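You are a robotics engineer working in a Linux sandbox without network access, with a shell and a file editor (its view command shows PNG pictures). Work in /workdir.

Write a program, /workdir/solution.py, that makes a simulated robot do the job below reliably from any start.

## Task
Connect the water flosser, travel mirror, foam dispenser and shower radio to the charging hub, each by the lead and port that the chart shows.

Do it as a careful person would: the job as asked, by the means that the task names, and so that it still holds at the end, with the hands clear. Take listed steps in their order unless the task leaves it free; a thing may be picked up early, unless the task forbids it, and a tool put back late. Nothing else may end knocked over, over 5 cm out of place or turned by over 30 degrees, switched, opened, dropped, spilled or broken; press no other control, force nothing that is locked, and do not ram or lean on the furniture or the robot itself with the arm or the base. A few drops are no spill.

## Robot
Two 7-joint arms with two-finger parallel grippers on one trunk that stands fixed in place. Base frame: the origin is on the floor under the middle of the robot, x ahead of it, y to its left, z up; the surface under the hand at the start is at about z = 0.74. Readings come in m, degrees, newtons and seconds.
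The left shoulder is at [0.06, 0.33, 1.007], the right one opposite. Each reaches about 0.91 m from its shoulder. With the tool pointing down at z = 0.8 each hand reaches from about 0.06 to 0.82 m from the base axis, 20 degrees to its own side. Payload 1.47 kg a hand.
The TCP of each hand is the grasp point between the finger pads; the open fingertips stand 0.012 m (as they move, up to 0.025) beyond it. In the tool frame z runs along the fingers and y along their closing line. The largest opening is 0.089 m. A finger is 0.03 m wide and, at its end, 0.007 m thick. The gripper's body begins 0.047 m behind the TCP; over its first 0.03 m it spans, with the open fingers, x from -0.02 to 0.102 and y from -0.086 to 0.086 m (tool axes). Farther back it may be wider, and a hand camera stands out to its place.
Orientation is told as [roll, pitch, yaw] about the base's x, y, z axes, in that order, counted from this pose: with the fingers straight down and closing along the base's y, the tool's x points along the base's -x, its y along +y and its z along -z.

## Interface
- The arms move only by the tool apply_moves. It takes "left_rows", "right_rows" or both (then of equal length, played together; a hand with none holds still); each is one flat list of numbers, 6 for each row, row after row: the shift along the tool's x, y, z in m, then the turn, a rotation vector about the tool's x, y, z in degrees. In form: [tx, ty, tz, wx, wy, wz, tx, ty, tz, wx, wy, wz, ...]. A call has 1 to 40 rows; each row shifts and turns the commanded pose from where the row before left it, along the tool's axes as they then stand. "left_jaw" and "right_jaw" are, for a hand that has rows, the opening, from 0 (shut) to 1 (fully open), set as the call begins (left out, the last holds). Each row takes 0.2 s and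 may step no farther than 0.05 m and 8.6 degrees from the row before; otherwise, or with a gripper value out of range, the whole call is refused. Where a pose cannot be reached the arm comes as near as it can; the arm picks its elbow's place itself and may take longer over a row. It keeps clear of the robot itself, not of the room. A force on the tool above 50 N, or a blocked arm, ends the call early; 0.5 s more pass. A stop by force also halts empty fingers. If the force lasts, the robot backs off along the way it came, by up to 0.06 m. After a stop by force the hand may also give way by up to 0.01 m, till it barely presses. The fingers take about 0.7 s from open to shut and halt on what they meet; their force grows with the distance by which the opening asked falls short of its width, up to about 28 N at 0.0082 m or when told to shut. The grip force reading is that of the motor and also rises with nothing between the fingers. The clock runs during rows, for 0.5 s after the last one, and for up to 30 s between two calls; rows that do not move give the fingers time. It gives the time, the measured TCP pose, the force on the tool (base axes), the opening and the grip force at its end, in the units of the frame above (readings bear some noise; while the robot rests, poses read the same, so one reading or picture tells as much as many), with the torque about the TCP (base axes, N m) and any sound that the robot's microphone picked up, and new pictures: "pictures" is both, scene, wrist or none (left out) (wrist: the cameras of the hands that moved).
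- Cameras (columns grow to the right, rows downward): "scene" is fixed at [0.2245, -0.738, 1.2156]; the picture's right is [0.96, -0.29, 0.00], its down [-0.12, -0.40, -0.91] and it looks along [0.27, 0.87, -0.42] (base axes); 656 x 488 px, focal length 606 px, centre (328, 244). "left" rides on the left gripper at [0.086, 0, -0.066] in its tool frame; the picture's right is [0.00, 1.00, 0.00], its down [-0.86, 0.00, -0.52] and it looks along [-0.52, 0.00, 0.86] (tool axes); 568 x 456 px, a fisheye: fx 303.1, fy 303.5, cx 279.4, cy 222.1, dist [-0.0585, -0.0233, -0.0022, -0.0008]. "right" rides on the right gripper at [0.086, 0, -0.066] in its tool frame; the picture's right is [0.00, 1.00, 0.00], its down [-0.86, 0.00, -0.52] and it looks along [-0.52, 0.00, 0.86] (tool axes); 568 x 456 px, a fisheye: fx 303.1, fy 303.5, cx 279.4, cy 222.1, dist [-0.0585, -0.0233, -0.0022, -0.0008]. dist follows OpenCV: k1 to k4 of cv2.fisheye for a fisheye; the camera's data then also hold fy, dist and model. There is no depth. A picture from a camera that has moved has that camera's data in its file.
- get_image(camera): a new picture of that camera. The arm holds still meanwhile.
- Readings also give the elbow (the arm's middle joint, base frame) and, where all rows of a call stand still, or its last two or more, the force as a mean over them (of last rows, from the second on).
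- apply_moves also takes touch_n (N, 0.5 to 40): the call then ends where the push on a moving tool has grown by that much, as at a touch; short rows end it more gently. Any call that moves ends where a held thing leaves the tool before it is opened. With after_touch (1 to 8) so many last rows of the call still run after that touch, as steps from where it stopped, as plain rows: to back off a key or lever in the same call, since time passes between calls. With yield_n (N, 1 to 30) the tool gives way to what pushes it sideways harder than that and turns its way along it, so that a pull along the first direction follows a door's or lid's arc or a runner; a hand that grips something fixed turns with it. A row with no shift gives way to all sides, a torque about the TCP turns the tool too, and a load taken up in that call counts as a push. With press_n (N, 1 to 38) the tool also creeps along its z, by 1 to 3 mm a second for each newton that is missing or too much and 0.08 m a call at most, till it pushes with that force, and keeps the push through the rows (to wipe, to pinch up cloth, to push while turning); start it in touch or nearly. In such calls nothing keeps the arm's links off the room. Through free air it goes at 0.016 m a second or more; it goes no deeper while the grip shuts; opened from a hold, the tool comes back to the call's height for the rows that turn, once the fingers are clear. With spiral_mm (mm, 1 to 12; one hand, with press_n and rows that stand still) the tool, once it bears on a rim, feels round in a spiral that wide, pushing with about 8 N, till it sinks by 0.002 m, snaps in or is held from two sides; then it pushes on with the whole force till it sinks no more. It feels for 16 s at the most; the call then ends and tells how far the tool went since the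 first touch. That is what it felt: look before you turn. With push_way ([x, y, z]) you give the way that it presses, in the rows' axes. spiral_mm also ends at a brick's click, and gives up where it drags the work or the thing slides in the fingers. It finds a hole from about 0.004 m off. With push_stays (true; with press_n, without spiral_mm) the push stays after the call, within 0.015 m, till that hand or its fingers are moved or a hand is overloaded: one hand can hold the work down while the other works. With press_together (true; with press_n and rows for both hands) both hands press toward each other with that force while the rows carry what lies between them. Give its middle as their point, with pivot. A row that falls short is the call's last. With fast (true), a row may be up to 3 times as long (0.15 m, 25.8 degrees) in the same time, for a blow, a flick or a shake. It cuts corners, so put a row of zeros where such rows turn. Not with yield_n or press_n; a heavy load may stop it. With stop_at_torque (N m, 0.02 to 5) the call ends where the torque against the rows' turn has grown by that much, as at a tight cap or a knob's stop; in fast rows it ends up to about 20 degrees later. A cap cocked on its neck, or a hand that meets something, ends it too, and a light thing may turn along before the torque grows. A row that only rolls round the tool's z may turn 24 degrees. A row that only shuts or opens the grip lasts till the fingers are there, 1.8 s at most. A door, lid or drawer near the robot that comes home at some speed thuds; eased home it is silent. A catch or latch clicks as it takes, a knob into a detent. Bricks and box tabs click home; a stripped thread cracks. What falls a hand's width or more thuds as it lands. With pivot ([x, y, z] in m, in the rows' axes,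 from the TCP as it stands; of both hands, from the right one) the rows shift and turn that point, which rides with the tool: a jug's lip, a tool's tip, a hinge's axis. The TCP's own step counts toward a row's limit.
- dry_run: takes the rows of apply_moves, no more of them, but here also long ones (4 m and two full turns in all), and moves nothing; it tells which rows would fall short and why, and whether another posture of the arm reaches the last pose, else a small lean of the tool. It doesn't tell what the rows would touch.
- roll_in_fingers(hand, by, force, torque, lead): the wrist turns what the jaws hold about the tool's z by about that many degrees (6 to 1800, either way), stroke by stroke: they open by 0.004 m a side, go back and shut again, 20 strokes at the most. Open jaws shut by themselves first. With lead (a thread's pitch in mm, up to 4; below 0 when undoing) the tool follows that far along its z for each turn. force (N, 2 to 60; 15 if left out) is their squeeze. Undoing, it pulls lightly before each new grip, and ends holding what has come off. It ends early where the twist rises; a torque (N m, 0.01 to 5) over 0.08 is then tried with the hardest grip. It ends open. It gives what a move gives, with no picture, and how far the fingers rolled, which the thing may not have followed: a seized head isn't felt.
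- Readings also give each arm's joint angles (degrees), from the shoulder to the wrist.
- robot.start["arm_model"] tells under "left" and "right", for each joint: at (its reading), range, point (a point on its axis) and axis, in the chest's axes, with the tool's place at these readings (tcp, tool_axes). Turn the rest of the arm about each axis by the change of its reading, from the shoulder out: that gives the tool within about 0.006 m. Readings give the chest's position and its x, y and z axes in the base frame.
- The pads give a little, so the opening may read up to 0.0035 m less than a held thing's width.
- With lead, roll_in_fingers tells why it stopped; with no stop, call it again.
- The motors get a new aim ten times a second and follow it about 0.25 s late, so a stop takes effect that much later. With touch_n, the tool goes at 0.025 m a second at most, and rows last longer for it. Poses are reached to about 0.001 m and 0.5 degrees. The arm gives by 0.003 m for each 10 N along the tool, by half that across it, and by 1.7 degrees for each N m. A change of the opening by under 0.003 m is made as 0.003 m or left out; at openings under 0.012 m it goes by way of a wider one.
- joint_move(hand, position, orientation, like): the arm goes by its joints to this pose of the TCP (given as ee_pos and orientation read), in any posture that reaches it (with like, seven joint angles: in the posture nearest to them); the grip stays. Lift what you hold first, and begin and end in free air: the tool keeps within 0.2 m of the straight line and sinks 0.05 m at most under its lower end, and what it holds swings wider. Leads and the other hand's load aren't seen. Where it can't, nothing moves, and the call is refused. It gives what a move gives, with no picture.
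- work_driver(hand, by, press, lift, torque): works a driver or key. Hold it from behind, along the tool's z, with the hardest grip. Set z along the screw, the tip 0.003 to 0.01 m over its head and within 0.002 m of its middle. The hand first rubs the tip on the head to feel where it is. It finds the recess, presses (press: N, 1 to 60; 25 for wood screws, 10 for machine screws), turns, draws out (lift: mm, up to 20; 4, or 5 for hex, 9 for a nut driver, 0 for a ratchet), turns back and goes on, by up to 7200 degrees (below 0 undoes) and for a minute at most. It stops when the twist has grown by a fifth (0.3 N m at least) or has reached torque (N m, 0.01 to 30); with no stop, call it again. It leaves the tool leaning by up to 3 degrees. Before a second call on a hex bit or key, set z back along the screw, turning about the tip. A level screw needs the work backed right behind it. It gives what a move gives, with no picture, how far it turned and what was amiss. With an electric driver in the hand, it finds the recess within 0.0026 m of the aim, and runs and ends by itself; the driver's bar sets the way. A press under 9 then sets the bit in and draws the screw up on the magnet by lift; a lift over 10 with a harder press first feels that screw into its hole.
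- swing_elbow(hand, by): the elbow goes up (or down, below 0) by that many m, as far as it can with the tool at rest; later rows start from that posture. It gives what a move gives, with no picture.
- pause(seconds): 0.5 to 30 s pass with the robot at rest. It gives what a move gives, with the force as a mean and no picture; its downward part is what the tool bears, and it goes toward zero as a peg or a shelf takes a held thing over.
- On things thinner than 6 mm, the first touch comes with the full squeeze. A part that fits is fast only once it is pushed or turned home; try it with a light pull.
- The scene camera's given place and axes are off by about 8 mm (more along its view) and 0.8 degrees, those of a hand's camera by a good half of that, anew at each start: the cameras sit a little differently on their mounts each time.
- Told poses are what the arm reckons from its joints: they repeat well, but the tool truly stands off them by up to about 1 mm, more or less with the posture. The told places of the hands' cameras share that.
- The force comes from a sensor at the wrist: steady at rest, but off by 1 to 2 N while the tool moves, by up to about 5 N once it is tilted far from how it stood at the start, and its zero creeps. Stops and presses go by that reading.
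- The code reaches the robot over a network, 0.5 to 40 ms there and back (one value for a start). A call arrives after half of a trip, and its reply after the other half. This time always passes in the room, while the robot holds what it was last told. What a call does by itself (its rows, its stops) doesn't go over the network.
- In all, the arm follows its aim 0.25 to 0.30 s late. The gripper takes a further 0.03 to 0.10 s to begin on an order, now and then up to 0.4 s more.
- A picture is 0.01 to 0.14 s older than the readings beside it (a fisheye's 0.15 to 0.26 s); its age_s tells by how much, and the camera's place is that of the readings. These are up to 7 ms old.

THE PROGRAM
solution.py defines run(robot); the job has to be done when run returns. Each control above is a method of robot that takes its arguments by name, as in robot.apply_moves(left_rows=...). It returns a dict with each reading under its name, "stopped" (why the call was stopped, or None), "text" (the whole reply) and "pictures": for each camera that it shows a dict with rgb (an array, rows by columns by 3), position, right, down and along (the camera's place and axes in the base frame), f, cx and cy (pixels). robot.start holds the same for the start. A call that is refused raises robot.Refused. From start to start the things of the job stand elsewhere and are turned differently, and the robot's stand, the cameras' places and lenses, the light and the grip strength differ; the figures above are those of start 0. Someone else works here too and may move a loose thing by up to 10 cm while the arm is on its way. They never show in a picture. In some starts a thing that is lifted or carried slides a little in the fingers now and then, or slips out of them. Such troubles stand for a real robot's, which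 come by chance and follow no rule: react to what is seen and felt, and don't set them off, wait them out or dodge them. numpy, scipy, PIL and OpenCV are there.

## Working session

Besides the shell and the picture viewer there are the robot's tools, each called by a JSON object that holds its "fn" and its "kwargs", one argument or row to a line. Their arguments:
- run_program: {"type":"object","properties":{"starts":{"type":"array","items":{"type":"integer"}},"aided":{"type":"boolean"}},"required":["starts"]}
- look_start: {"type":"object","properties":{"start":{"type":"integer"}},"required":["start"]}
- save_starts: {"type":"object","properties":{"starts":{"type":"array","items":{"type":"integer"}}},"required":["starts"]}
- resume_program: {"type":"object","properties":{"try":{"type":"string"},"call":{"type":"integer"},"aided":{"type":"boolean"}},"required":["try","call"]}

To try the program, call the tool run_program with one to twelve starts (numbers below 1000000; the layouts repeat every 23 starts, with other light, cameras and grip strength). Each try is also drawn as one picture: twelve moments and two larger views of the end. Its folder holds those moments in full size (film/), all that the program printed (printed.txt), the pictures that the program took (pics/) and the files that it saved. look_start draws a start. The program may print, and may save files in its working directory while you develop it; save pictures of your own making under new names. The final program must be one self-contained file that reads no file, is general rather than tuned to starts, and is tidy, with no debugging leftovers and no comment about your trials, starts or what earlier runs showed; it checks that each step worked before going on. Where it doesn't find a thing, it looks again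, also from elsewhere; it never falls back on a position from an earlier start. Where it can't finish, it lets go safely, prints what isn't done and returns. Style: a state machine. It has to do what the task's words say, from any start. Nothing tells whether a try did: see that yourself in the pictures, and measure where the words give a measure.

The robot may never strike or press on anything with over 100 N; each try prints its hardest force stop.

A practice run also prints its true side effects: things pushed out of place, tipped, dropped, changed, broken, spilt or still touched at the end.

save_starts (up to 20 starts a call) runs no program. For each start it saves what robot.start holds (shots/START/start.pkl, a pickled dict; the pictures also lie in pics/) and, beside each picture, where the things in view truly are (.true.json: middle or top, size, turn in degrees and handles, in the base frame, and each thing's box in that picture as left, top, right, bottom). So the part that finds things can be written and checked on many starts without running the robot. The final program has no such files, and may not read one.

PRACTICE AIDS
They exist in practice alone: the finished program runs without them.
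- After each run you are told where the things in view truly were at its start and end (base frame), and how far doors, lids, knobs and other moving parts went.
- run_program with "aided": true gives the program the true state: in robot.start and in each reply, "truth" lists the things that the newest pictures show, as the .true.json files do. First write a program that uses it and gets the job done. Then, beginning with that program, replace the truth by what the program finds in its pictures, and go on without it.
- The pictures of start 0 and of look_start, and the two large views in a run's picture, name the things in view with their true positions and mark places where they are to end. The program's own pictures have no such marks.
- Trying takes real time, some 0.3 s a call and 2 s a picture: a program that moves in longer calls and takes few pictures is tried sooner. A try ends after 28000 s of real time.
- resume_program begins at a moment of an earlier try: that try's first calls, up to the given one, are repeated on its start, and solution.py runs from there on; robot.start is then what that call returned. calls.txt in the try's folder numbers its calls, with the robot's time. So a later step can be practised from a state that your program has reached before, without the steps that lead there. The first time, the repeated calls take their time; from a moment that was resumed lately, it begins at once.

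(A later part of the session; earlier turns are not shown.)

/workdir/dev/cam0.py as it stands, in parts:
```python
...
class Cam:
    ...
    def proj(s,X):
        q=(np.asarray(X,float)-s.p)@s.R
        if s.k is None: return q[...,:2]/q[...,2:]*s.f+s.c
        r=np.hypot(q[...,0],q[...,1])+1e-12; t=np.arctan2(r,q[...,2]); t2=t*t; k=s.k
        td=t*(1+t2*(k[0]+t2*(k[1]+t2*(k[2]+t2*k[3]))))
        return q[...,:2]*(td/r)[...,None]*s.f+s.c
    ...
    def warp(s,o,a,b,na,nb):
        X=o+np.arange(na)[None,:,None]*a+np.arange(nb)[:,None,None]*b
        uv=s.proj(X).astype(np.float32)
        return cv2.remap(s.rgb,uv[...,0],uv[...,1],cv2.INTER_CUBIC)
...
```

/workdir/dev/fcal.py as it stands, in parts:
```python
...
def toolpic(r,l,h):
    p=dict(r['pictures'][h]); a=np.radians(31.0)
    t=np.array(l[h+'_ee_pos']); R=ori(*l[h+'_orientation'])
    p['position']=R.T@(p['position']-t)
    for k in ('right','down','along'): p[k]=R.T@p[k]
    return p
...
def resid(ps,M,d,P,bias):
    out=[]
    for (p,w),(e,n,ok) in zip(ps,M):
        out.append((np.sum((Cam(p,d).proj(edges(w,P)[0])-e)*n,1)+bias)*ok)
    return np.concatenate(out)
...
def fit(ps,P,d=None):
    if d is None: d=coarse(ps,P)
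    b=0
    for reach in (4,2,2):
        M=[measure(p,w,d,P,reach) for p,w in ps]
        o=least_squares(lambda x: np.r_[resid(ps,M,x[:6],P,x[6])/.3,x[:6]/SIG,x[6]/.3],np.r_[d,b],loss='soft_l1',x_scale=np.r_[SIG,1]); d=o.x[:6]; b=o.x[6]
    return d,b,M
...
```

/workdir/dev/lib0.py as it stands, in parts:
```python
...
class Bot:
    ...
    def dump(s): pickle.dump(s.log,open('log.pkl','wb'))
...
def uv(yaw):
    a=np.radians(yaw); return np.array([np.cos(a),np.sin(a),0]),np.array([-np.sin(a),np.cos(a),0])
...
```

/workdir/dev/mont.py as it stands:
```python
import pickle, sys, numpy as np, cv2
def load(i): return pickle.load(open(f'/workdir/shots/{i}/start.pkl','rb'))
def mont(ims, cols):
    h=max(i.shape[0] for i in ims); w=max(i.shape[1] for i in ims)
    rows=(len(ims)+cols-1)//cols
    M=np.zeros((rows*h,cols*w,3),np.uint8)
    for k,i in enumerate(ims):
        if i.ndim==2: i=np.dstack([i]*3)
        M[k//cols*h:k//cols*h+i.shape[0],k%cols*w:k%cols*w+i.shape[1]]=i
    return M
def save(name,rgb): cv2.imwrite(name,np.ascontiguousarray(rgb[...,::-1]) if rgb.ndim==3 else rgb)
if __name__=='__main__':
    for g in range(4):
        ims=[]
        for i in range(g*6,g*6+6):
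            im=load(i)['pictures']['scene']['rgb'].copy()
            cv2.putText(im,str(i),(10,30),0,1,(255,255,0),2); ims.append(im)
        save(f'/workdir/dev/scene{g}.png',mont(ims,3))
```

{"fn": "run_program", "kwargs": {
  "starts": [46,47,48,49,50,51,52,53,54,55,56,57],
  "aided": true
}}

```text
start 46: the program ran to its end; ended at 131 s after 100 calls; force stops 0; side effects: none; picture: runs/011_start46/film.png
truly, at the start (base frame, m): blue lead middle [0.424, 0.164, 0.744]; blue flat plug middle [0.527, 0.121, 0.745], turned -98.0 degrees; blue round plug middle [0.542, 0.224, 0.746], turned -98.0 degrees; red lead middle [0.379, 0.311, 0.743]; red flat plug middle [0.471, 0.227, 0.745], turned -108.0 degrees; red round plug middle [0.503, 0.326, 0.746], turned -108.0 degrees; green lead middle [0.448, -0.126, 0.744]; green flat plug middle [0.519, -0.023, 0.745], turned -60.0 degrees; green round plug middle [0.572, -0.113, 0.746], turned -60.0 degrees; orange lead middle [0.392, -0.192, 0.743]; orange flat plug middle [0.515, -0.179, 0.745], turned -110.0 degrees; orange round plug middle [0.482, -0.279, 0.746], turned -109.0 degrees; foam dispenser middle [0.667, -0.106, 0.815], turned -87.0 degrees; shower radio middle [0.655, -0.23, 0.798], turned -101.0 degrees; charging hub middle [0.645, 0.043, 0.763], turned -94.0 degrees; travel mirror middle [0.669, 0.225, 0.835], turned -90.0 degrees
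truly, at the end (base frame, m): blue lead middle [0.424, 0.164, 0.744]; blue flat plug middle [0.527, 0.121, 0.745], turned -98.0 degrees; blue round plug middle [0.542, 0.224, 0.746], turned -98.0 degrees; red lead middle [0.379, 0.311, 0.743]; red flat plug middle [0.471, 0.227, 0.745], turned -108.0 degrees; red round plug middle [0.503, 0.326, 0.746], turned -108.0 degrees; green lead middle [0.448, -0.126, 0.744]; green flat plug middle [0.519, -0.023, 0.745], turned -60.0 degrees; green round plug middle [0.572, -0.113, 0.746], turned -60.0 degrees; orange lead middle [0.392, -0.192, 0.743]; orange flat plug middle [0.515, -0.179, 0.745], turned -110.0 degrees; orange round plug middle [0.482, -0.279, 0.746], turned -109.0 degrees; water flosser middle [0.67, 0.343, 0.835], turned -90.0 degrees; travel mirror middle [0.67, 0.225, 0.835], turned -90.0 degrees; shower radio middle [0.67, -0.23, 0.798], turned -90.0 degrees; foam dispenser middle [0.67, -0.105, 0.815], turned -90.0 degrees

start 47: the program ran to its end; ended at 127 s after 100 calls; force stops 0; side effects: none; picture: runs/011_start47/film.png
truly, at the start (base frame, m): blue lead middle [0.537, 0.079, 0.743]; blue flat plug middle [0.661, 0.066, 0.745], turned -71.0 degrees; blue round plug middle [0.627, 0.165, 0.746], turned -71.0 degrees; red lead middle [0.523, 0.258, 0.743]; red flat plug middle [0.646, 0.282, 0.745], turned -54.0 degrees; red round plug middle [0.585, 0.367, 0.746], turned -54.0 degrees; green lead middle [0.517, -0.08, 0.743]; green flat plug middle [0.614, -0.003, 0.745], turned -80.0 degrees; green round plug middle [0.64, -0.104, 0.746], turned -76.0 degrees; orange lead middle [0.446, -0.087, 0.742]; orange flat plug middle [0.565, -0.051, 0.745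], turned -99.0 degrees; orange round plug middle [0.551, -0.154, 0.746], turned -98.0 degrees; shower radio middle [0.749, -0.265, 0.798], turned -96.0 degrees; foam dispenser middle [0.765, -0.127, 0.815], turned -94.0 degrees
truly, at the end (base frame, m): blue lead middle [0.537, 0.079, 0.743]; blue flat plug middle [0.661, 0.066, 0.745], turned -71.0 degrees; blue round plug middle [0.627, 0.165, 0.746], turned -71.0 degrees; red lead middle [0.523, 0.258, 0.743]; red flat plug middle [0.646, 0.282, 0.745], turned -54.0 degrees; red round plug middle [0.585, 0.367, 0.746], turned -54.0 degrees; green lead middle [0.517, -0.08, 0.743]; green flat plug middle [0.614, -0.003, 0.745], turned -80.0 degrees; green round plug middle [0.64, -0.104, 0.746], turned -76.0 degrees; orange lead middle [0.446, -0.087, 0.742]; orange flat plug middle [0.565, -0.051, 0.745], turned -99.0 degrees; orange round plug middle [0.551, -0.154, 0.746], turned -98.0 degrees; water flosser middle [0.77, 0.346, 0.835], turned -90.0 degrees; shower radio middle [0.77, -0.265, 0.798], turned -90.0 degrees; travel mirror middle [0.77, 0.212, 0.835], turned -90.0 degrees

start 48: the program ran to its end; ended at 139 s after 100 calls; force stops 1, the hardest at 50 N; side effects: none; picture: runs/011_start48/film.png
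truly, at the start (base frame, m): blue lead middle [0.483, -0.11, 0.744]; blue flat plug middle [0.603, -0.076, 0.745], turned -51.0 degrees; blue round plug middle [0.535, 0.003, 0.746], turned -50.0 degrees; red lead middle [0.436, 0.148, 0.743]; red flat plug middle [0.559, 0.129, 0.745], turned -74.0 degrees; red round plug middle [0.532, 0.229, 0.746], turned -74.0 degrees; green lead middle [0.451, -0.151, 0.743]; green flat plug middle [0.575, -0.137, 0.745], turned -107.0 degrees; green round plug middle [0.542, -0.235, 0.746], turned -108.0 degrees; orange lead middle [0.477, -0.389, 0.743]; orange flat plug middle [0.563, -0.3, 0.745], turned -69.0 degrees; orange round plug middle [0.601, -0.397, 0.746], turned -69.0 degrees; shower radio middle [0.703, -0.421, 0.798], turned -103.0 degrees; foam dispenser middle [0.71, -0.266, 0.815], turned -97.0 degrees; travel mirror middle [0.701, 0.069, 0.835], turned -83.0 degrees
truly, at the end (base frame, m): blue lead middle [0.483, -0.11, 0.744]; blue flat plug middle [0.603, -0.076, 0.745], turned -51.0 degrees; blue round plug middle [0.535, 0.003, 0.746], turned -50.0 degrees; red lead middle [0.436, 0.148, 0.743]; red flat plug middle [0.559, 0.129, 0.745], turned -74.0 degrees; red round plug middle [0.532, 0.229, 0.746], turned -74.0 degrees; green lead middle [0.451, -0.151, 0.743]; green flat plug middle [0.575, -0.137, 0.745], turned -107.0 degrees; green round plug middle [0.542, -0.235, 0.746], turned -108.0 degrees; orange lead middle [0.477, -0.389, 0.743]; orange flat plug middle [0.563, -0.3, 0.745], turned -69.0 degrees; orange round plug middle [0.601, -0.397, 0.746], turned -69.0 degrees; shower radio middle [0.72, -0.422, 0.798], turned -90.0 degrees; foam dispenser middle [0.72, -0.265, 0.815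], turned -90.0 degrees; water flosser middle [0.72, 0.209, 0.835], turned -90.0 degrees

start 49: the program ran to its end; ended at 131 s after 100 calls; force stops 0; side effects: none; picture: runs/011_start49/film.png
truly, at the start (base frame, m): blue lead middle [0.382, 0.149, 0.743]; blue flat plug middle [0.452, 0.046, 0.745], turned -121.0 degrees; blue round plug middle [0.506, 0.134, 0.746], turned -121.0 degrees; red lead middle [0.431, 0.412, 0.743]; red flat plug middle [0.51, 0.316, 0.745], turned -116.0 degrees; red round plug middle [0.555, 0.409, 0.746], turned -116.0 degrees; green lead middle [0.425, -0.075, 0.743]; green flat plug middle [0.538, -0.022, 0.745], turned -90.0 degrees; green round plug middle [0.539, -0.127, 0.746], turned -90.0 degrees; orange lead middle [0.346, -0.128, 0.743]; orange flat plug middle [0.456, -0.07, 0.745], turned -87.0 degrees; orange round plug middle [0.462, -0.174, 0.746], turned -87.0 degrees; travel mirror middle [0.65, 0.216, 0.835], turned -92.0 degrees; water flosser middle [0.655, 0.351, 0.835], turned -82.0 degrees; foam dispenser middle [0.667, -0.093, 0.815], turned -92.0 degrees; shower radio middle [0.655, -0.251, 0.798], turned -94.0 degrees
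truly, at the end (base frame, m): blue lead middle [0.382, 0.149, 0.743]; blue flat plug middle [0.452, 0.046, 0.745], turned -121.0 degrees; blue round plug middle [0.506, 0.134, 0.746], turned -121.0 degrees; red lead middle [0.431, 0.412, 0.743]; red flat plug middle [0.51, 0.316, 0.745], turned -116.0 degrees; red round plug middle [0.555, 0.409, 0.746], turned -116.0 degrees; green lead middle [0.425, -0.075, 0.743]; green flat plug middle [0.538, -0.022, 0.745], turned -90.0 degrees; green round plug middle [0.539, -0.127, 0.746], turned -90.0 degrees; orange lead middle [0.346, -0.128, 0.743]; orange flat plug middle [0.456, -0.07, 0.745], turned -87.0 degrees; orange round plug middle [0.462, -0.174, 0.746], turned -87.0 degrees; water flosser middle [0.67, 0.351, 0.835], turned -90.0 degrees; shower radio middle [0.67, -0.25, 0.798], turned -90.0 degrees; travel mirror middle [0.67, 0.217, 0.835], turned -90.0 degrees; foam dispenser middle [0.67, -0.092, 0.815], turned -90.0 degrees

start 50: the program ran to its end; ended at 135 s after 100 calls; force stops 0; side effects: none; picture: runs/011_start50/film.png
truly, at the start (base frame, m): blue lead middle [0.486, 0.149, 0.743]; blue flat plug middle [0.555, 0.046, 0.745], turned -122.0 degrees; blue round plug middle [0.61, 0.134, 0.746], turned -122.0 degrees; red lead middle [0.526, 0.361, 0.743]; red flat plug middle [0.627, 0.288, 0.745], turned -101.0 degrees; red round plug middle [0.647, 0.39, 0.746], turned -101.0 degrees; green lead middle [0.538, -0.026, 0.744]; green flat plug middle [0.645, 0.052, 0.745], turned -88.0 degrees; green round plug middle [0.649, -0.052, 0.746], turned -88.0 degrees; orange lead middle [0.519, -0.114, 0.743]; orange flat plug middle [0.642, -0.137, 0.745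], turned -126.0 degrees; orange round plug middle [0.581, -0.222, 0.746], turned -126.0 degrees; foam dispenser middle [0.755, -0.134, 0.815], turned -105.0 degrees; shower radio middle [0.76, -0.263, 0.798], turned -98.0 degrees; charging hub middle [0.749, 0.06, 0.763], turned -87.0 degrees
truly, at the end (base frame, m): blue lead middle [0.486, 0.149, 0.743]; blue flat plug middle [0.555, 0.046, 0.745], turned -122.0 degrees; blue round plug middle [0.61, 0.134, 0.746], turned -122.0 degrees; red lead middle [0.526, 0.361, 0.743]; red flat plug middle [0.627, 0.288, 0.745], turned -101.0 degrees; red round plug middle [0.647, 0.39, 0.746], turned -101.0 degrees; green lead middle [0.538, -0.026, 0.744]; green flat plug middle [0.645, 0.052, 0.745], turned -88.0 degrees; green round plug middle [0.649, -0.052, 0.746], turned -88.0 degrees; orange lead middle [0.519, -0.114, 0.743]; orange flat plug middle [0.642, -0.137, 0.745], turned -126.0 degrees; orange round plug middle [0.581, -0.222, 0.746], turned -126.0 degrees; water flosser middle [0.77, 0.37, 0.835], turned -90.0 degrees; shower radio middle [0.77, -0.263, 0.798], turned -90.0 degrees; travel mirror middle [0.77, 0.242, 0.835], turned -90.0 degrees

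start 51: the program ran to its end; ended at 130 s after 100 calls; force stops 0; side effects: none; picture: runs/011_start51/film.png
truly, at the start (base frame, m): blue lead middle [0.489, 0.022, 0.743]; blue flat plug middle [0.597, -0.04, 0.745], turned -95.0 degrees; blue round plug middle [0.607, 0.064, 0.746], turned -95.0 degrees; red lead middle [0.412, 0.22, 0.742]; red flat plug middle [0.528, 0.175, 0.745], turned -86.0 degrees; red round plug middle [0.522, 0.279, 0.746], turned -86.0 degrees; green lead middle [0.469, -0.102, 0.743]; green flat plug middle [0.593, -0.091, 0.745], turned -110.0 degrees; green round plug middle [0.558, -0.189, 0.746], turned -110.0 degrees; orange lead middle [0.479, -0.361, 0.743]; orange flat plug middle [0.59, -0.305, 0.745], turned -88.0 degrees; orange round plug middle [0.594, -0.409, 0.746], turned -88.0 degrees; foam dispenser middle [0.697, -0.227, 0.815], turned -80.0 degrees
truly, at the end (base frame, m): blue lead middle [0.489, 0.022, 0.743]; blue flat plug middle [0.597, -0.04, 0.745], turned -95.0 degrees; blue round plug middle [0.607, 0.064, 0.746], turned -95.0 degrees; red lead middle [0.412, 0.22, 0.742]; red flat plug middle [0.528, 0.175, 0.745], turned -86.0 degrees; red round plug middle [0.522, 0.279, 0.746], turned -86.0 degrees; green lead middle [0.469, -0.102, 0.743]; green flat plug middle [0.593, -0.091, 0.745], turned -110.0 degrees; green round plug middle [0.558, -0.189, 0.746], turned -110.0 degrees; orange lead middle [0.479, -0.361, 0.743]; orange flat plug middle [0.59, -0.305, 0.745], turned -88.0 degrees; orange round plug middle [0.594, -0.409, 0.746], turned -88.0 degrees; shower radio middle [0.72, -0.358, 0.798], turned -90.0 degrees; water flosser middle [0.72, 0.262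, 0.835], turned -90.0 degrees; foam dispenser middle [0.72, -0.227, 0.815], turned -90.0 degrees

start 52: the program ran to its end; ended at 133 s after 100 calls; force stops 0; side effects: none; picture: runs/011_start52/film.png
truly, at the start (base frame, m): blue lead middle [0.452, 0.131, 0.743]; blue flat plug middle [0.525, 0.031, 0.745], turned -119.0 degrees; blue round plug middle [0.576, 0.121, 0.746], turned -119.0 degrees; red lead middle [0.442, 0.411, 0.743]; red flat plug middle [0.545, 0.342, 0.745], turned -99.0 degrees; red round plug middle [0.562, 0.444, 0.746], turned -99.0 degrees; green lead middle [0.485, -0.008, 0.744]; green flat plug middle [0.6, 0.034, 0.745], turned -95.0 degrees; green round plug middle [0.592, -0.07, 0.746], turned -95.0 degrees; orange lead middle [0.463, -0.167, 0.743]; orange flat plug middle [0.571, -0.105, 0.745], turned -85.0 degrees; orange round plug middle [0.58, -0.209, 0.746], turned -85.0 degrees; foam dispenser middle [0.694, -0.05, 0.815], turned -87.0 degrees; shower radio middle [0.699, -0.191, 0.798], turned -89.0 degrees; charging hub middle [0.696, 0.095, 0.763], turned -88.0 degrees; travel mirror middle [0.717, 0.261, 0.835], turned -87.0 degrees
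truly, at the end (base frame, m): blue lead middle [0.452, 0.131, 0.743]; blue flat plug middle [0.525, 0.031, 0.745], turned -119.0 degrees; blue round plug middle [0.576, 0.121, 0.746], turned -119.0 degrees; red lead middle [0.442, 0.411, 0.743]; red flat plug middle [0.545, 0.342, 0.745], turned -99.0 degrees; red round plug middle [0.562, 0.444, 0.746], turned -99.0 degrees; green lead middle [0.485, -0.008, 0.744]; green flat plug middle [0.6, 0.034, 0.745], turned -95.0 degrees; green round plug middle [0.592, -0.07, 0.746], turned -95.0 degrees; orange lead middle [0.463, -0.167, 0.743]; orange flat plug middle [0.571, -0.105, 0.745], turned -85.0 degrees; orange round plug middle [0.58, -0.209, 0.746], turned -85.0 degrees; water flosser middle [0.72, 0.392, 0.835], turned -90.0 degrees; travel mirror middle [0.72, 0.26, 0.835], turned -90.0 degrees; shower radio middle [0.72, -0.191, 0.798], turned -90.0 degrees

start 53: the program ran to its end; ended at 127 s after 100 calls; force stops 0; side effects: none; picture: runs/011_start53/film.png
truly, at the start (base frame, m): blue lead middle [0.408, 0.043, 0.743]; blue flat plug middle [0.527, 0.007, 0.745], turned -82.0 degrees; blue round plug middle [0.513, 0.11, 0.746], turned -82.0 degrees; red lead middle [0.422, 0.318, 0.743]; red flat plug middle [0.515, 0.236, 0.745], turned -107.0 degrees; red round plug middle [0.546, 0.336, 0.746], turned -107.0 degrees; green lead middle [0.436, -0.093, 0.743]; green flat plug middle [0.556, -0.063, 0.745], turned -95.0 degrees; green round plug middle [0.538, -0.161, 0.746], turned -100.0 degrees; orange lead middle [0.392, -0.224, 0.743]; orange flat plug middle [0.512, -0.212, 0.745], turned -108.0 degrees; orange round plug middle [0.488, -0.308, 0.746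], turned -111.0 degrees; travel mirror middle [0.651, 0.178, 0.835], turned -94.0 degrees; water flosser middle [0.663, 0.303, 0.835], turned -88.0 degrees; charging hub middle [0.659, -0.006, 0.763], turned -96.0 degrees; foam dispenser middle [0.658, -0.164, 0.815], turned -85.0 degrees
truly, at the end (base frame, m): blue lead middle [0.408, 0.043, 0.743]; blue flat plug middle [0.527, 0.007, 0.745], turned -82.0 degrees; blue round plug middle [0.513, 0.11, 0.746], turned -82.0 degrees; red lead middle [0.422, 0.318, 0.743]; red flat plug middle [0.515, 0.236, 0.745], turned -107.0 degrees; red round plug middle [0.546, 0.336, 0.746], turned -107.0 degrees; green lead middle [0.436, -0.093, 0.743]; green flat plug middle [0.556, -0.063, 0.745], turned -95.0 degrees; green round plug middle [0.538, -0.161, 0.746], turned -100.0 degrees; orange lead middle [0.392, -0.224, 0.743]; orange flat plug middle [0.512, -0.212, 0.745], turned -108.0 degrees; orange round plug middle [0.488, -0.308, 0.746], turned -111.0 degrees; water flosser middle [0.67, 0.303, 0.835], turned -90.0 degrees; shower radio middle [0.67, -0.296, 0.798], turned -90.0 degrees; travel mirror middle [0.67, 0.178, 0.835], turned -90.0 degrees; foam dispenser middle [0.67, -0.164, 0.815], turned -90.0 degrees

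start 54: the program ran to its end; ended at 131 s after 100 calls; force stops 0; side effects: none; picture: runs/011_start54/film.png
truly, at the start (base frame, m): blue lead middle [0.469, 0.015, 0.743]; blue flat plug middle [0.586, -0.027, 0.745], turned -85.0 degrees; blue round plug middle [0.577, 0.077, 0.746], turned -85.0 degrees; red lead middle [0.471, 0.216, 0.743]; red flat plug middle [0.549, 0.119, 0.745], turned -117.0 degrees; red round plug middle [0.596, 0.212, 0.746], turned -117.0 degrees; green lead middle [0.451, -0.194, 0.743]; green flat plug middle [0.573, -0.169, 0.745], turned -103.0 degrees; green round plug middle [0.549, -0.271, 0.746], turned -103.0 degrees; orange lead middle [0.402, -0.416, 0.742]; orange flat plug middle [0.479, -0.318, 0.745], turned -63.0 degrees; orange round plug middle [0.527, -0.41, 0.746], turned -63.0 degrees; travel mirror middle [0.703, 0.076, 0.835], turned -88.0 degrees; water flosser middle [0.712, 0.205, 0.835], turned -85.0 degrees; charging hub middle [0.711, -0.098, 0.763], turned -92.0 degrees; foam dispenser middle [0.705, -0.246, 0.815], turned -95.0 degrees
truly, at the end (base frame, m): blue lead middle [0.469, 0.015, 0.743]; blue flat plug middle [0.586, -0.027, 0.745], turned -85.0 degrees; blue round plug middle [0.577, 0.077, 0.746], turned -85.0 degrees; red lead middle [0.471, 0.216, 0.743]; red flat plug middle [0.549, 0.119, 0.745], turned -117.0 degrees; red round plug middle [0.596, 0.212, 0.746], turned -117.0 degrees; green lead middle [0.451, -0.194, 0.743]; green flat plug middle [0.573, -0.169, 0.745], turned -103.0 degrees; green round plug middle [0.549, -0.271, 0.746], turned -103.0 degrees; orange lead middle [0.402, -0.416, 0.742]; orange flat plug middle [0.479,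 -0.318, 0.745], turned -63.0 degrees; orange round plug middle [0.527, -0.41, 0.746], turned -63.0 degrees; shower radio middle [0.72, -0.4, 0.798], turned -90.0 degrees; foam dispenser middle [0.72, -0.245, 0.815], turned -90.0 degrees; water flosser middle [0.72, 0.205, 0.835], turned -90.0 degrees

start 55: the program ran to its end; ended at 132 s after 100 calls; force stops 0; side effects: none; picture: runs/011_start55/film.png
truly, at the start (base frame, m): blue lead middle [0.548, 0.0, 0.745]; blue flat plug middle [0.665, -0.039, 0.745], turned -82.0 degrees; blue round plug middle [0.651, 0.064, 0.746], turned -82.0 degrees; red lead middle [0.486, 0.146, 0.743]; red flat plug middle [0.577, 0.061, 0.745], turned -108.0 degrees; red round plug middle [0.61, 0.16, 0.746], turned -108.0 degrees; green lead middle [0.538, -0.144, 0.743]; green flat plug middle [0.662, -0.129, 0.745], turned -108.0 degrees; green round plug middle [0.63, -0.229, 0.746], turned -108.0 degrees; orange lead middle [0.46, -0.315, 0.742]; orange flat plug middle [0.578, -0.275, 0.745], turned -96.0 degrees; orange round plug middle [0.567, -0.378, 0.746], turned -96.0 degrees; travel mirror middle [0.758, 0.116, 0.835], turned -81.0 degrees; water flosser middle [0.76, 0.258, 0.835], turned -93.0 degrees
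truly, at the end (base frame, m): blue lead middle [0.548, 0.0, 0.745]; blue flat plug middle [0.665, -0.039, 0.745], turned -82.0 degrees; blue round plug middle [0.651, 0.064, 0.746], turned -82.0 degrees; red lead middle [0.486, 0.146, 0.743]; red flat plug middle [0.577, 0.061, 0.745], turned -108.0 degrees; red round plug middle [0.61, 0.16, 0.746], turned -108.0 degrees; green lead middle [0.538, -0.144, 0.743]; green flat plug middle [0.662, -0.129, 0.745], turned -108.0 degrees; green round plug middle [0.63, -0.229, 0.746], turned -108.0 degrees; orange lead middle [0.46, -0.315, 0.742]; orange flat plug middle [0.578, -0.275, 0.745], turned -96.0 degrees; orange round plug middle [0.567, -0.378, 0.746], turned -96.0 degrees; shower radio middle [0.77, -0.361, 0.798], turned -90.0 degrees; water flosser middle [0.77, 0.258, 0.835], turned -90.0 degrees; foam dispenser middle [0.77, -0.213, 0.815], turned -90.0 degrees

start 56: the program ran to its end; ended at 129 s after 100 calls; force stops 0; side effects: none; picture: runs/011_start56/film.png
truly, at the start (base frame, m): blue lead middle [0.509, 0.131, 0.743]; blue flat plug middle [0.619, 0.073, 0.745], turned -93.0 degrees; blue round plug middle [0.624, 0.177, 0.746], turned -93.0 degrees; red lead middle [0.489, 0.315, 0.743]; red flat plug middle [0.596, 0.253, 0.745], turned -95.0 degrees; red round plug middle [0.606, 0.357, 0.746], turned -95.0 degrees; green lead middle [0.523, -0.028, 0.743]; green flat plug middle [0.646, -0.008, 0.745], turned -105.0 degrees; green round plug middle [0.618, -0.108, 0.746], turned -105.0 degrees; orange lead middle [0.533, -0.279, 0.743]; orange flat plug middle [0.633, -0.205, 0.745], turned -79.0 degrees; orange round plug middle [0.654, -0.307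, 0.746], turned -79.0 degrees; water flosser middle [0.761, 0.345, 0.835], turned -90.0 degrees; travel mirror middle [0.767, 0.223, 0.835], turned -88.0 degrees; foam dispenser middle [0.751, -0.138, 0.815], turned -92.0 degrees; shower radio middle [0.755, -0.263, 0.798], turned -87.0 degrees
truly, at the end (base frame, m): blue lead middle [0.509, 0.131, 0.743]; blue flat plug middle [0.619, 0.073, 0.745], turned -93.0 degrees; blue round plug middle [0.624, 0.177, 0.746], turned -93.0 degrees; red lead middle [0.489, 0.315, 0.743]; red flat plug middle [0.596, 0.253, 0.745], turned -95.0 degrees; red round plug middle [0.606, 0.357, 0.746], turned -95.0 degrees; green lead middle [0.523, -0.028, 0.743]; green flat plug middle [0.646, -0.008, 0.745], turned -105.0 degrees; green round plug middle [0.618, -0.108, 0.746], turned -105.0 degrees; orange lead middle [0.533, -0.279, 0.743]; orange flat plug middle [0.633, -0.205, 0.745], turned -79.0 degrees; orange round plug middle [0.654, -0.307, 0.746], turned -79.0 degrees; water flosser middle [0.77, 0.345, 0.835], turned -90.0 degrees; shower radio middle [0.77, -0.263, 0.798], turned -90.0 degrees; travel mirror middle [0.77, 0.222, 0.835], turned -90.0 degrees

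start 57: the program ran to its end; ended at 135 s after 100 calls; force stops 0; side effects: none; picture: runs/011_start57/film.png
truly, at the start (base frame, m): blue lead middle [0.518, 0.155, 0.743]; blue flat plug middle [0.643, 0.135, 0.745], turned -74.0 degrees; blue round plug middle [0.611, 0.235, 0.746], turned -78.0 degrees; red lead middle [0.501, 0.428, 0.743]; red flat plug middle [0.561, 0.319, 0.745], turned -126.0 degrees; red round plug middle [0.623, 0.402, 0.746], turned -126.0 degrees; green lead middle [0.468, 0.136, 0.744]; green flat plug middle [0.587, 0.174, 0.745], turned -99.0 degrees; green round plug middle [0.572, 0.07, 0.746], turned -94.0 degrees; orange lead middle [0.531, -0.123, 0.743]; orange flat plug middle [0.654, -0.143, 0.745], turned -124.0 degrees; orange round plug middle [0.596, -0.229, 0.746], turned -124.0 degrees; water flosser middle [0.762, 0.413, 0.835], turned -92.0 degrees; travel mirror middle [0.761, 0.258, 0.835], turned -91.0 degrees; charging hub middle [0.755, 0.105, 0.763], turned -89.0 degrees
truly, at the end (base frame, m): blue lead middle [0.518, 0.155, 0.743]; blue flat plug middle [0.643, 0.135, 0.745], turned -74.0 degrees; blue round plug middle [0.611, 0.235, 0.746], turned -78.0 degrees; red lead middle [0.501, 0.428, 0.743]; red flat plug middle [0.561, 0.319, 0.745], turned -126.0 degrees; red round plug middle [0.623, 0.402, 0.746], turned -126.0 degrees; green lead middle [0.468, 0.136, 0.744]; green flat plug middle [0.587, 0.174, 0.745], turned -99.0 degrees; green round plug middle [0.572, 0.07, 0.746], turned -94.0 degrees; orange lead middle [0.531, -0.123, 0.743]; orange flat plug middle [0.654, -0.143, 0.745], turned -124.0 degrees; orange round plug middle [0.596, -0.229,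 0.746], turned -124.0 degrees; water flosser middle [0.77, 0.413, 0.835], turned -90.0 degrees; travel mirror middle [0.77, 0.258, 0.835], turned -90.0 degrees; shower radio middle [0.77, -0.211, 0.798], turned -90.0 degrees
```

```bash
cd /workdir; cut -c1-330 runs/011_start48/out.txt | grep -n -E "stop [^N]|push|real"; grep -l "reach" runs/011_*/out.txt; grep -h real runs/011_*/out.txt | tr '\n' ' '; cd dev; python - <<'E'
import pickle,glob,cv2,numpy as np
from mont import *
ims=[]
for d in sorted(glob.glob('/workdir/runs/011_*')):
    L=pickle.load(open(d+'/log.pkl','rb'))
    for k,h in ((0,'left'),(1,'right')):
        im=[r['pictures'][h]['rgb'] for t,c,r,l in L if t=='cal' and c==h][k]
        ims.append(cv2.resize(im[150:],None,fx=.5,fy=.5,interpolation=cv2.INTER_AREA))
save('out.png',mont(ims,6))
E
```

```text
6:push t 48.7 [0.6501, 0.2041, 0.7838] [0.2, -13.8, -0.1] F [-21.2, 3.0, 8.1] M [0.04, 0.29, 0.24] w 0.0541 g 3.1 stop None []
7:push t 61.7 [0.6503, 0.0603, 0.7835] [0.3, -14.2, -0.2] F [-16.3, 1.4, 4.1] M [0.12, 0.3, 0.24] w 0.0537 g 1.3 stop None []
8:push t 74.3 [0.6504, -0.1062, 0.7823] [-0.1, -13.1, 0.0] F [-0.4, 1.1, 0.2] M [-0.07, 0.08, 0.03] w 0.0541 g 0.5 stop stopped in row 14 (left hand): the force on the tool passed its limit at 50 N (the readings are from after the stop); the commanded pose is now the measured one ['stops so far: 1, the hardest at 50 N', 'stopped i
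13:push t 102.3 [0.6494, -0.4109, 0.7854] [-0.3, -13.9, 0.0] F [-17.9, -0.6, 4.0] M [-0.06, 0.29, -0.05] w 0.0483 g 0.1 stop None ['stops so far: 1, the hardest at 50 N']
14:push t 116.2 [0.6498, -0.2595, 0.7841] [-0.4, -14.1, 0.0] F [-21.0, -2.4, 6.3] M [-0.12, 0.26, -0.11] w 0.0503 g 3.0 stop None ['stops so far: 1, the hardest at 50 N']
21:real 139.47061324119568
real 149.33589124679565 real 146.5777142047882 real 139.47061324119568 real 135.2471194267273 real 136.81574201583862 real 139.33095693588257 real 152.06835532188416 real 136.07276558876038 real 138.80901074409485 real 136.7975778579712 real 147.96079897880554 real 142.35560512542725 
```

View /workdir/dev/out.png

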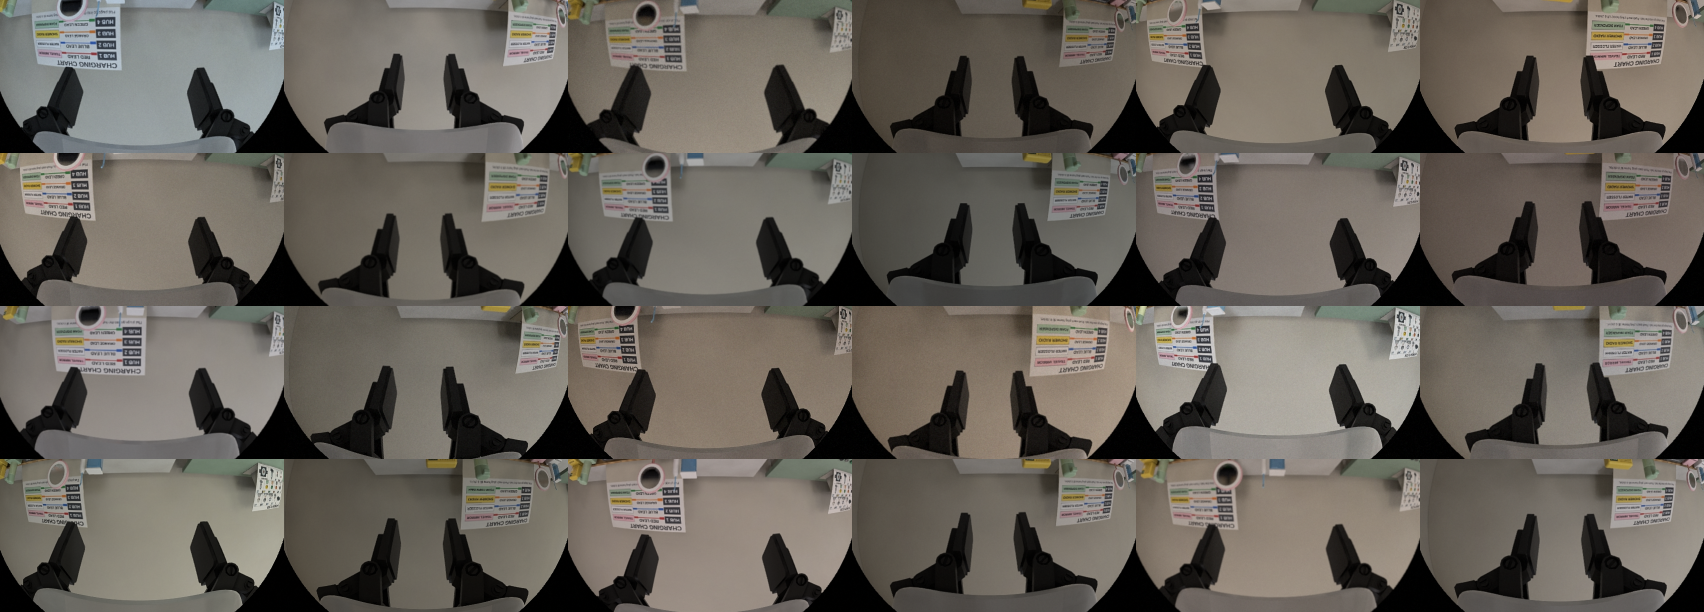

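```bash
cd /workdir/dev; cat > logs.py <<'E'
import pickle,glob,numpy as np
def runs(p='011'): return sorted(glob.glob(f'/workdir/runs/{p}*'))
def load(d): return pickle.load(open(d+'/log.pkl','rb'))
E
python - <<'E'
from logs import *
from mont import mont,save
import cv2
R=runs(); ims=[]
L=load(R[1])
ims+=[r['pictures'][c]['rgb'] for t,c,r,l in L if t in('row','chart')][:5]+[r['pictures'][c]['rgb'] for t,c,r,l in L if t=='ov'][1:]
ims+=[r['pictures'][c]['rgb'] for t,c,r,l in L if t in('before charging hub','face charging hub','side charging hub','before foam dispenser','face foam dispenser','side foam dispenser')]
save('out.png',cv2.resize(mont(ims,3),None,fx=.85,fy=.85,interpolation=cv2.INTER_AREA))
E
```

```text
(no output)
```

View /workdir/dev/out.png

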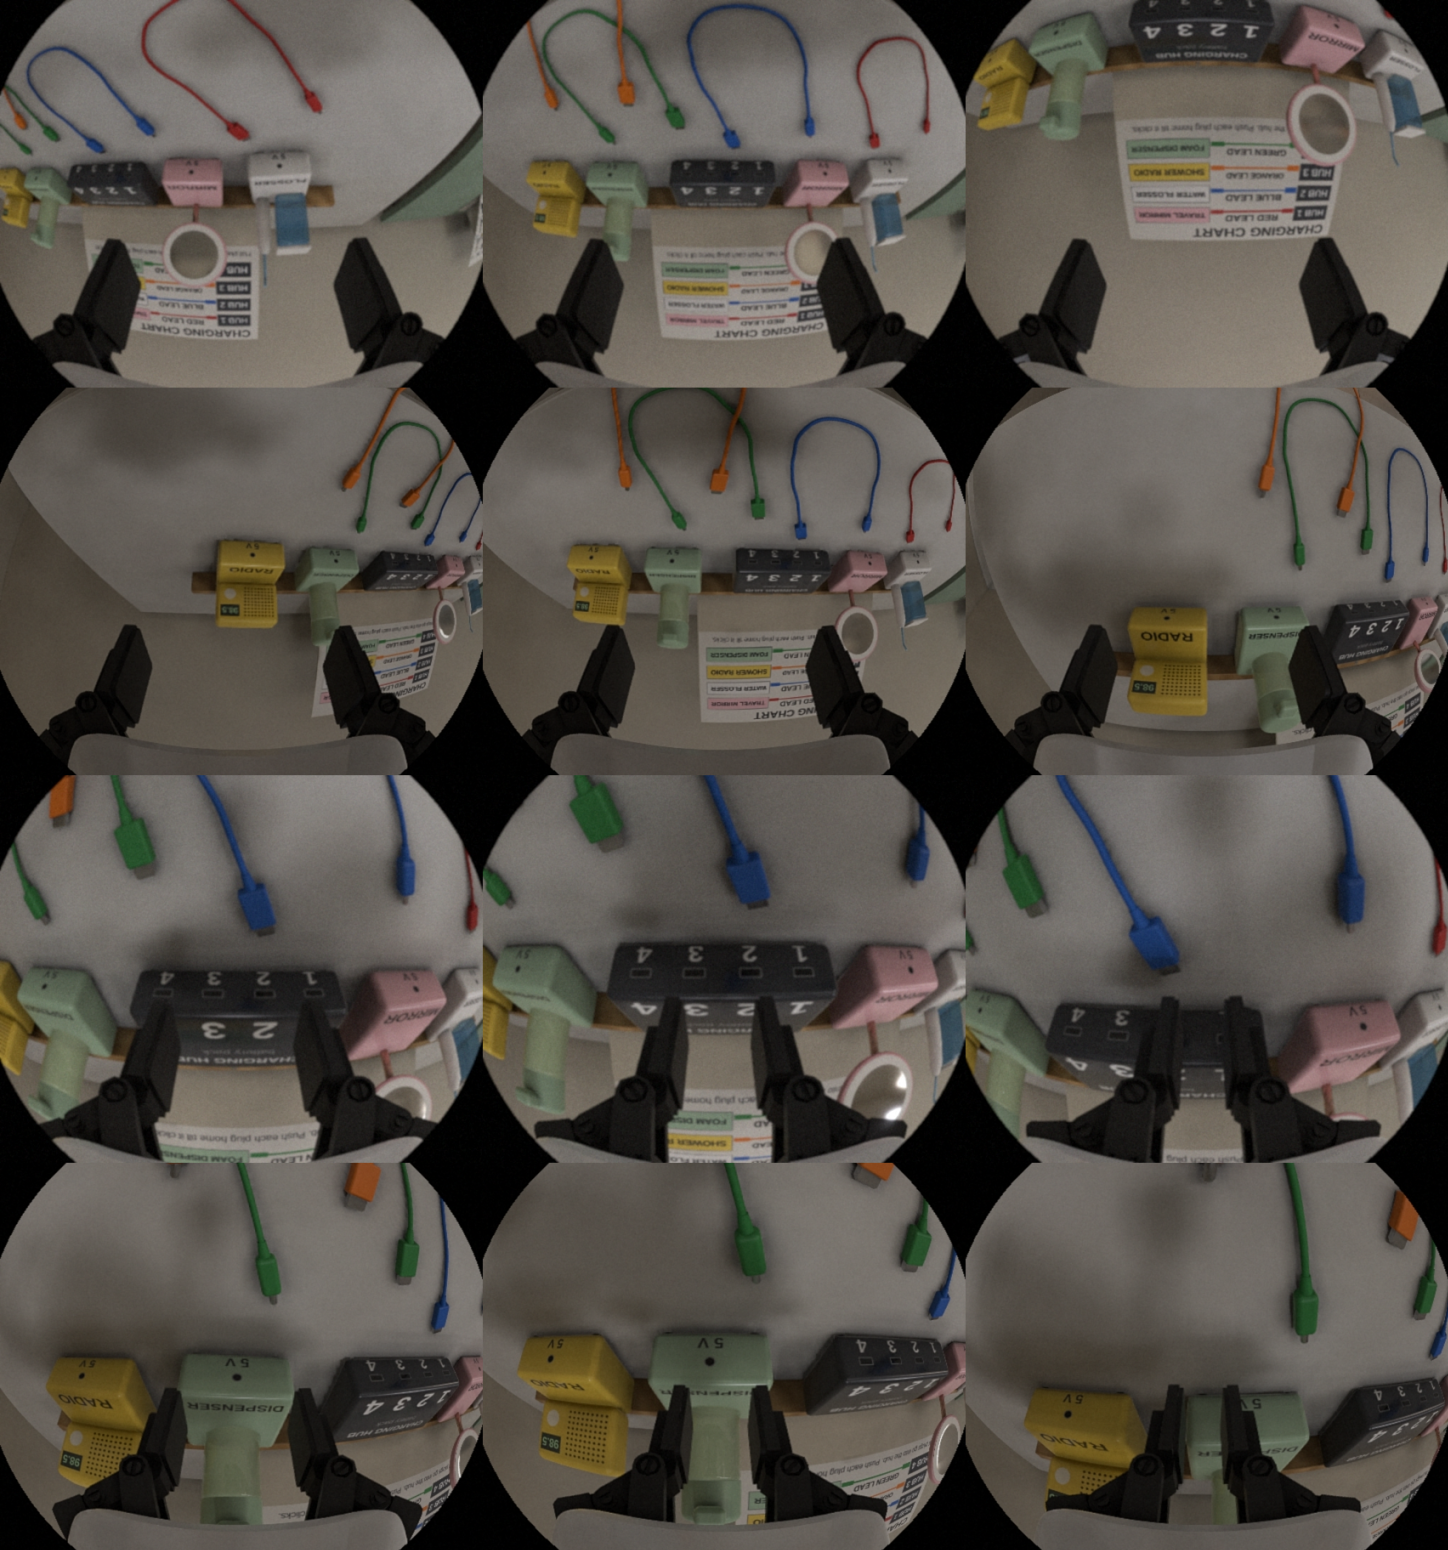

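```bash
cd /workdir/dev; cat > cal2.py <<'E'
from fcal import *
import logs
from lib0 import uv
P=dict(XN=.0159,YO=.00695,ZP=-.00015,XP=.0146,XC=.008,YC=.012,ZC=.0107,Z1=.0114,Z2=.0235,YI=0.0)
DEV=['water flosser','travel mirror','foam dispenser','shower radio']
def sock(t):
    u,v=uv(t['yaw']+90); f=np.array(t['centre'])-0.05*u; f[2]=0.768; return f,u,v
S=[]
for run in logs.runs():
    L=logs.load(run)
    for h in ('left','right'):
        ps=[(toolpic(r,l,h),l[h+'_gripper_width']) for t,c,r,l in L if t=='cal' and c==h]
        d,b,M=fit(ps,P); pts=[]
        for t,c,r,l in L:
            if c!=h or t.split()[0] not in('before','face','row','near'): continue
            C=Cam(r['pictures'][h],d)
            for T in r['truth']:
                if T['name'] not in DEV: continue
                f,u,v=sock(T); q=C.proj(f)
                if not(60<q[0]<510 and 40<q[1]<330) or (q[1]>245 and abs(q[0]-280)<150) or np.linalg.norm(f-C.p)>0.3: continue
                im=C.warp(f-0.012*v-0.012*np.array([0,0,1]),v*.0005,np.array([0,0,.0005]),49,49).mean(2)
                g=ndi.gaussian_filter(im,3); g=g[12:37,12:37]; j,i=np.unravel_index(g.argmin(),g.shape); j+=12;i+=12
                for _ in range(3):
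                    yy,xx=np.mgrid[:49,:49]; rr=np.hypot(xx-i,yy-j); bg=np.median(im[(rr>9)&(rr<12)]); w=np.clip(bg*0.85-im,0,None)*(rr<9)
                    i,j=(w*xx).sum()/w.sum(),(w*yy).sum()/w.sum()
                if im[int(j),int(i)]>0.5*bg: continue
                m=f+(i-24)*.0005*v+np.array([0,0,(j-24)*.0005]); pts.append((r['pictures'][h],f,C.proj(m),t,(i-24)/2,(j-24)/2))
        e=np.array([p[4:] for p in pts]); r=resid(ps,M,d,P,b)
        print(run[-2:],h.ljust(5),(d[:3]*1000).round(1),np.degrees(d[3:]).round(2),'b %.2f med %.2f'%(b,np.median(abs(r))),len(pts),'lat,z',np.median(e,0).round(1),e.std(0).round(1))
        S.append((run,h,ps,d,b,M,[({k:v for k,v in p[0].items()},)+p[1:] for p in pts]))
pickle.dump(S,open('/tmp/cal2.pkl','wb'))
E
python cal2.py
```

```text
46 left  [ 3.6 -1.7  0.8] [0.4 0.4 0. ] b -0.12 med 0.12 12 lat,z [ 0.8 -1.1] [0.5 0.2]
46 right [-0.   1.1 -8.4] [ 0.81  0.13 -0.16] b -0.08 med 0.13 8 lat,z [-0.4 -2.2] [0.6 0.4]
47 left  [ 0.3  1.4 11.5] [ 0.06 -0.04  0.27] b -0.37 med 0.12 9 lat,z [-0.7  0.9] [0.7 0.3]
47 right [ 0.4 -1.4 -3.7] [ 0.15 -0.07 -0.28] b -0.03 med 0.13 7 lat,z [-0.  -2.7] [0.8 0.3]
48 left  [2.2 0.3 1.1] [0.38 0.41 0.09] b -0.04 med 0.13 10 lat,z [ 0.9 -1.7] [0.4 0.4]
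48 right [0.2 0.7 1.1] [0.72 0.09 0.11] b 0.04 med 0.17 7 lat,z [-0.3 -3.2] [1.2 0.4]
49 left  [ 2.   0.2 -4.1] [ 0.37 -0.04 -0.1 ] b 0.02 med 0.16 12 lat,z [-0.5 -3.1] [1.2 0.8]
49 right [ 2.9 -3.   0.2] [0.74 0.41 0.37] b -0.29 med 0.12 7 lat,z [ 0.2 -2.9] [1.3 0.6]
50 left  [ 2.4 -0.4 -0.6] [-0.01  0.53  0.2 ] b -0.25 med 0.14 12 lat,z [ 0.2 -2.9] [1.3 0.3]
50 right [ 0.9  3.5 -1.3] [ 0.19 -0.32 -0.  ] b -0.08 med 0.13 7 lat,z [ 0.5 -1.3] [0.6 0.3]
51 left  [-2.5 -0.3  0.2] [ 0.24  0.07 -0.4 ] b -0.00 med 0.15 8 lat,z [-0.4 -2.1] [0.7 0.3]
51 right [0.8 4.2 1.2] [-0.42  0.36  0.27] b -0.14 med 0.16 11 lat,z [0.3 0.1] [0.5 0.3]
52 left  [ 1.1  0.9 -3.3] [-0.11  0.04 -0.64] b -0.18 med 0.17 11 lat,z [ 1.1 -1.9] [1.  0.8]
52 right [ 5.4 -3.1  9.5] [ 0.02 -0.65 -0.35] b -0.06 med 0.15 7 lat,z [-0.1 -0.9] [0.4 0.2]
53 left  [-0.4  1.8  2.3] [0.36 0.2  0.64] b 0.04 med 0.14 10 lat,z [-0.1 -2. ] [0.6 0.6]
53 right [ 2.1 -6.6  2. ] [ 0.58  0.02 -0.04] b -0.09 med 0.13 7 lat,z [-0.3 -2.9] [0.9 1. ]
54 left  [-0.6  4.9 -3.6] [ 0.57 -0.79 -0.24] b -0.00 med 0.32 11 lat,z [-0.9 -3.4] [0.8 0.8]
54 right [-5.8 -0.9 -3.5] [ 0.77 -0.05  0.46] b -0.09 med 0.15 6 lat,z [-0.1 -1.7] [1.  0.4]
55 left  [2.  1.5 1.6] [0.28 0.2  0.25] b 0.05 med 0.13 11 lat,z [ 0.1 -2.5] [0.9 0.4]
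55 right [ 1.7 -2.5  4.3] [ 0.49  0.11 -0.02] b 0.02 med 0.13 7 lat,z [-1.4 -1.9] [0.5 0.4]
56 left  [-3.  -6.7  1.7] [ 1.04  0.4  -0.01] b -0.05 med 0.15 8 lat,z [-0.7 -2.4] [0.7 0.6]
56 right [-1.2  0.8 -1.8] [0.33 0.22 0.58] b -0.06 med 0.15 7 lat,z [-0.8 -1. ] [0.4 0.5]
57 left  [ 0.2 -0.6 -3.7] [0.6  0.15 0.14] b -0.32 med 0.11 10 lat,z [-1.1 -0.5] [0.3 0.3]
57 right [-1.   0.3  2. ] [ 0.21  0.41 -0.07] b -0.08 med 0.14 7 lat,z [ 0.6 -0.9] [0.6 0.3]
```

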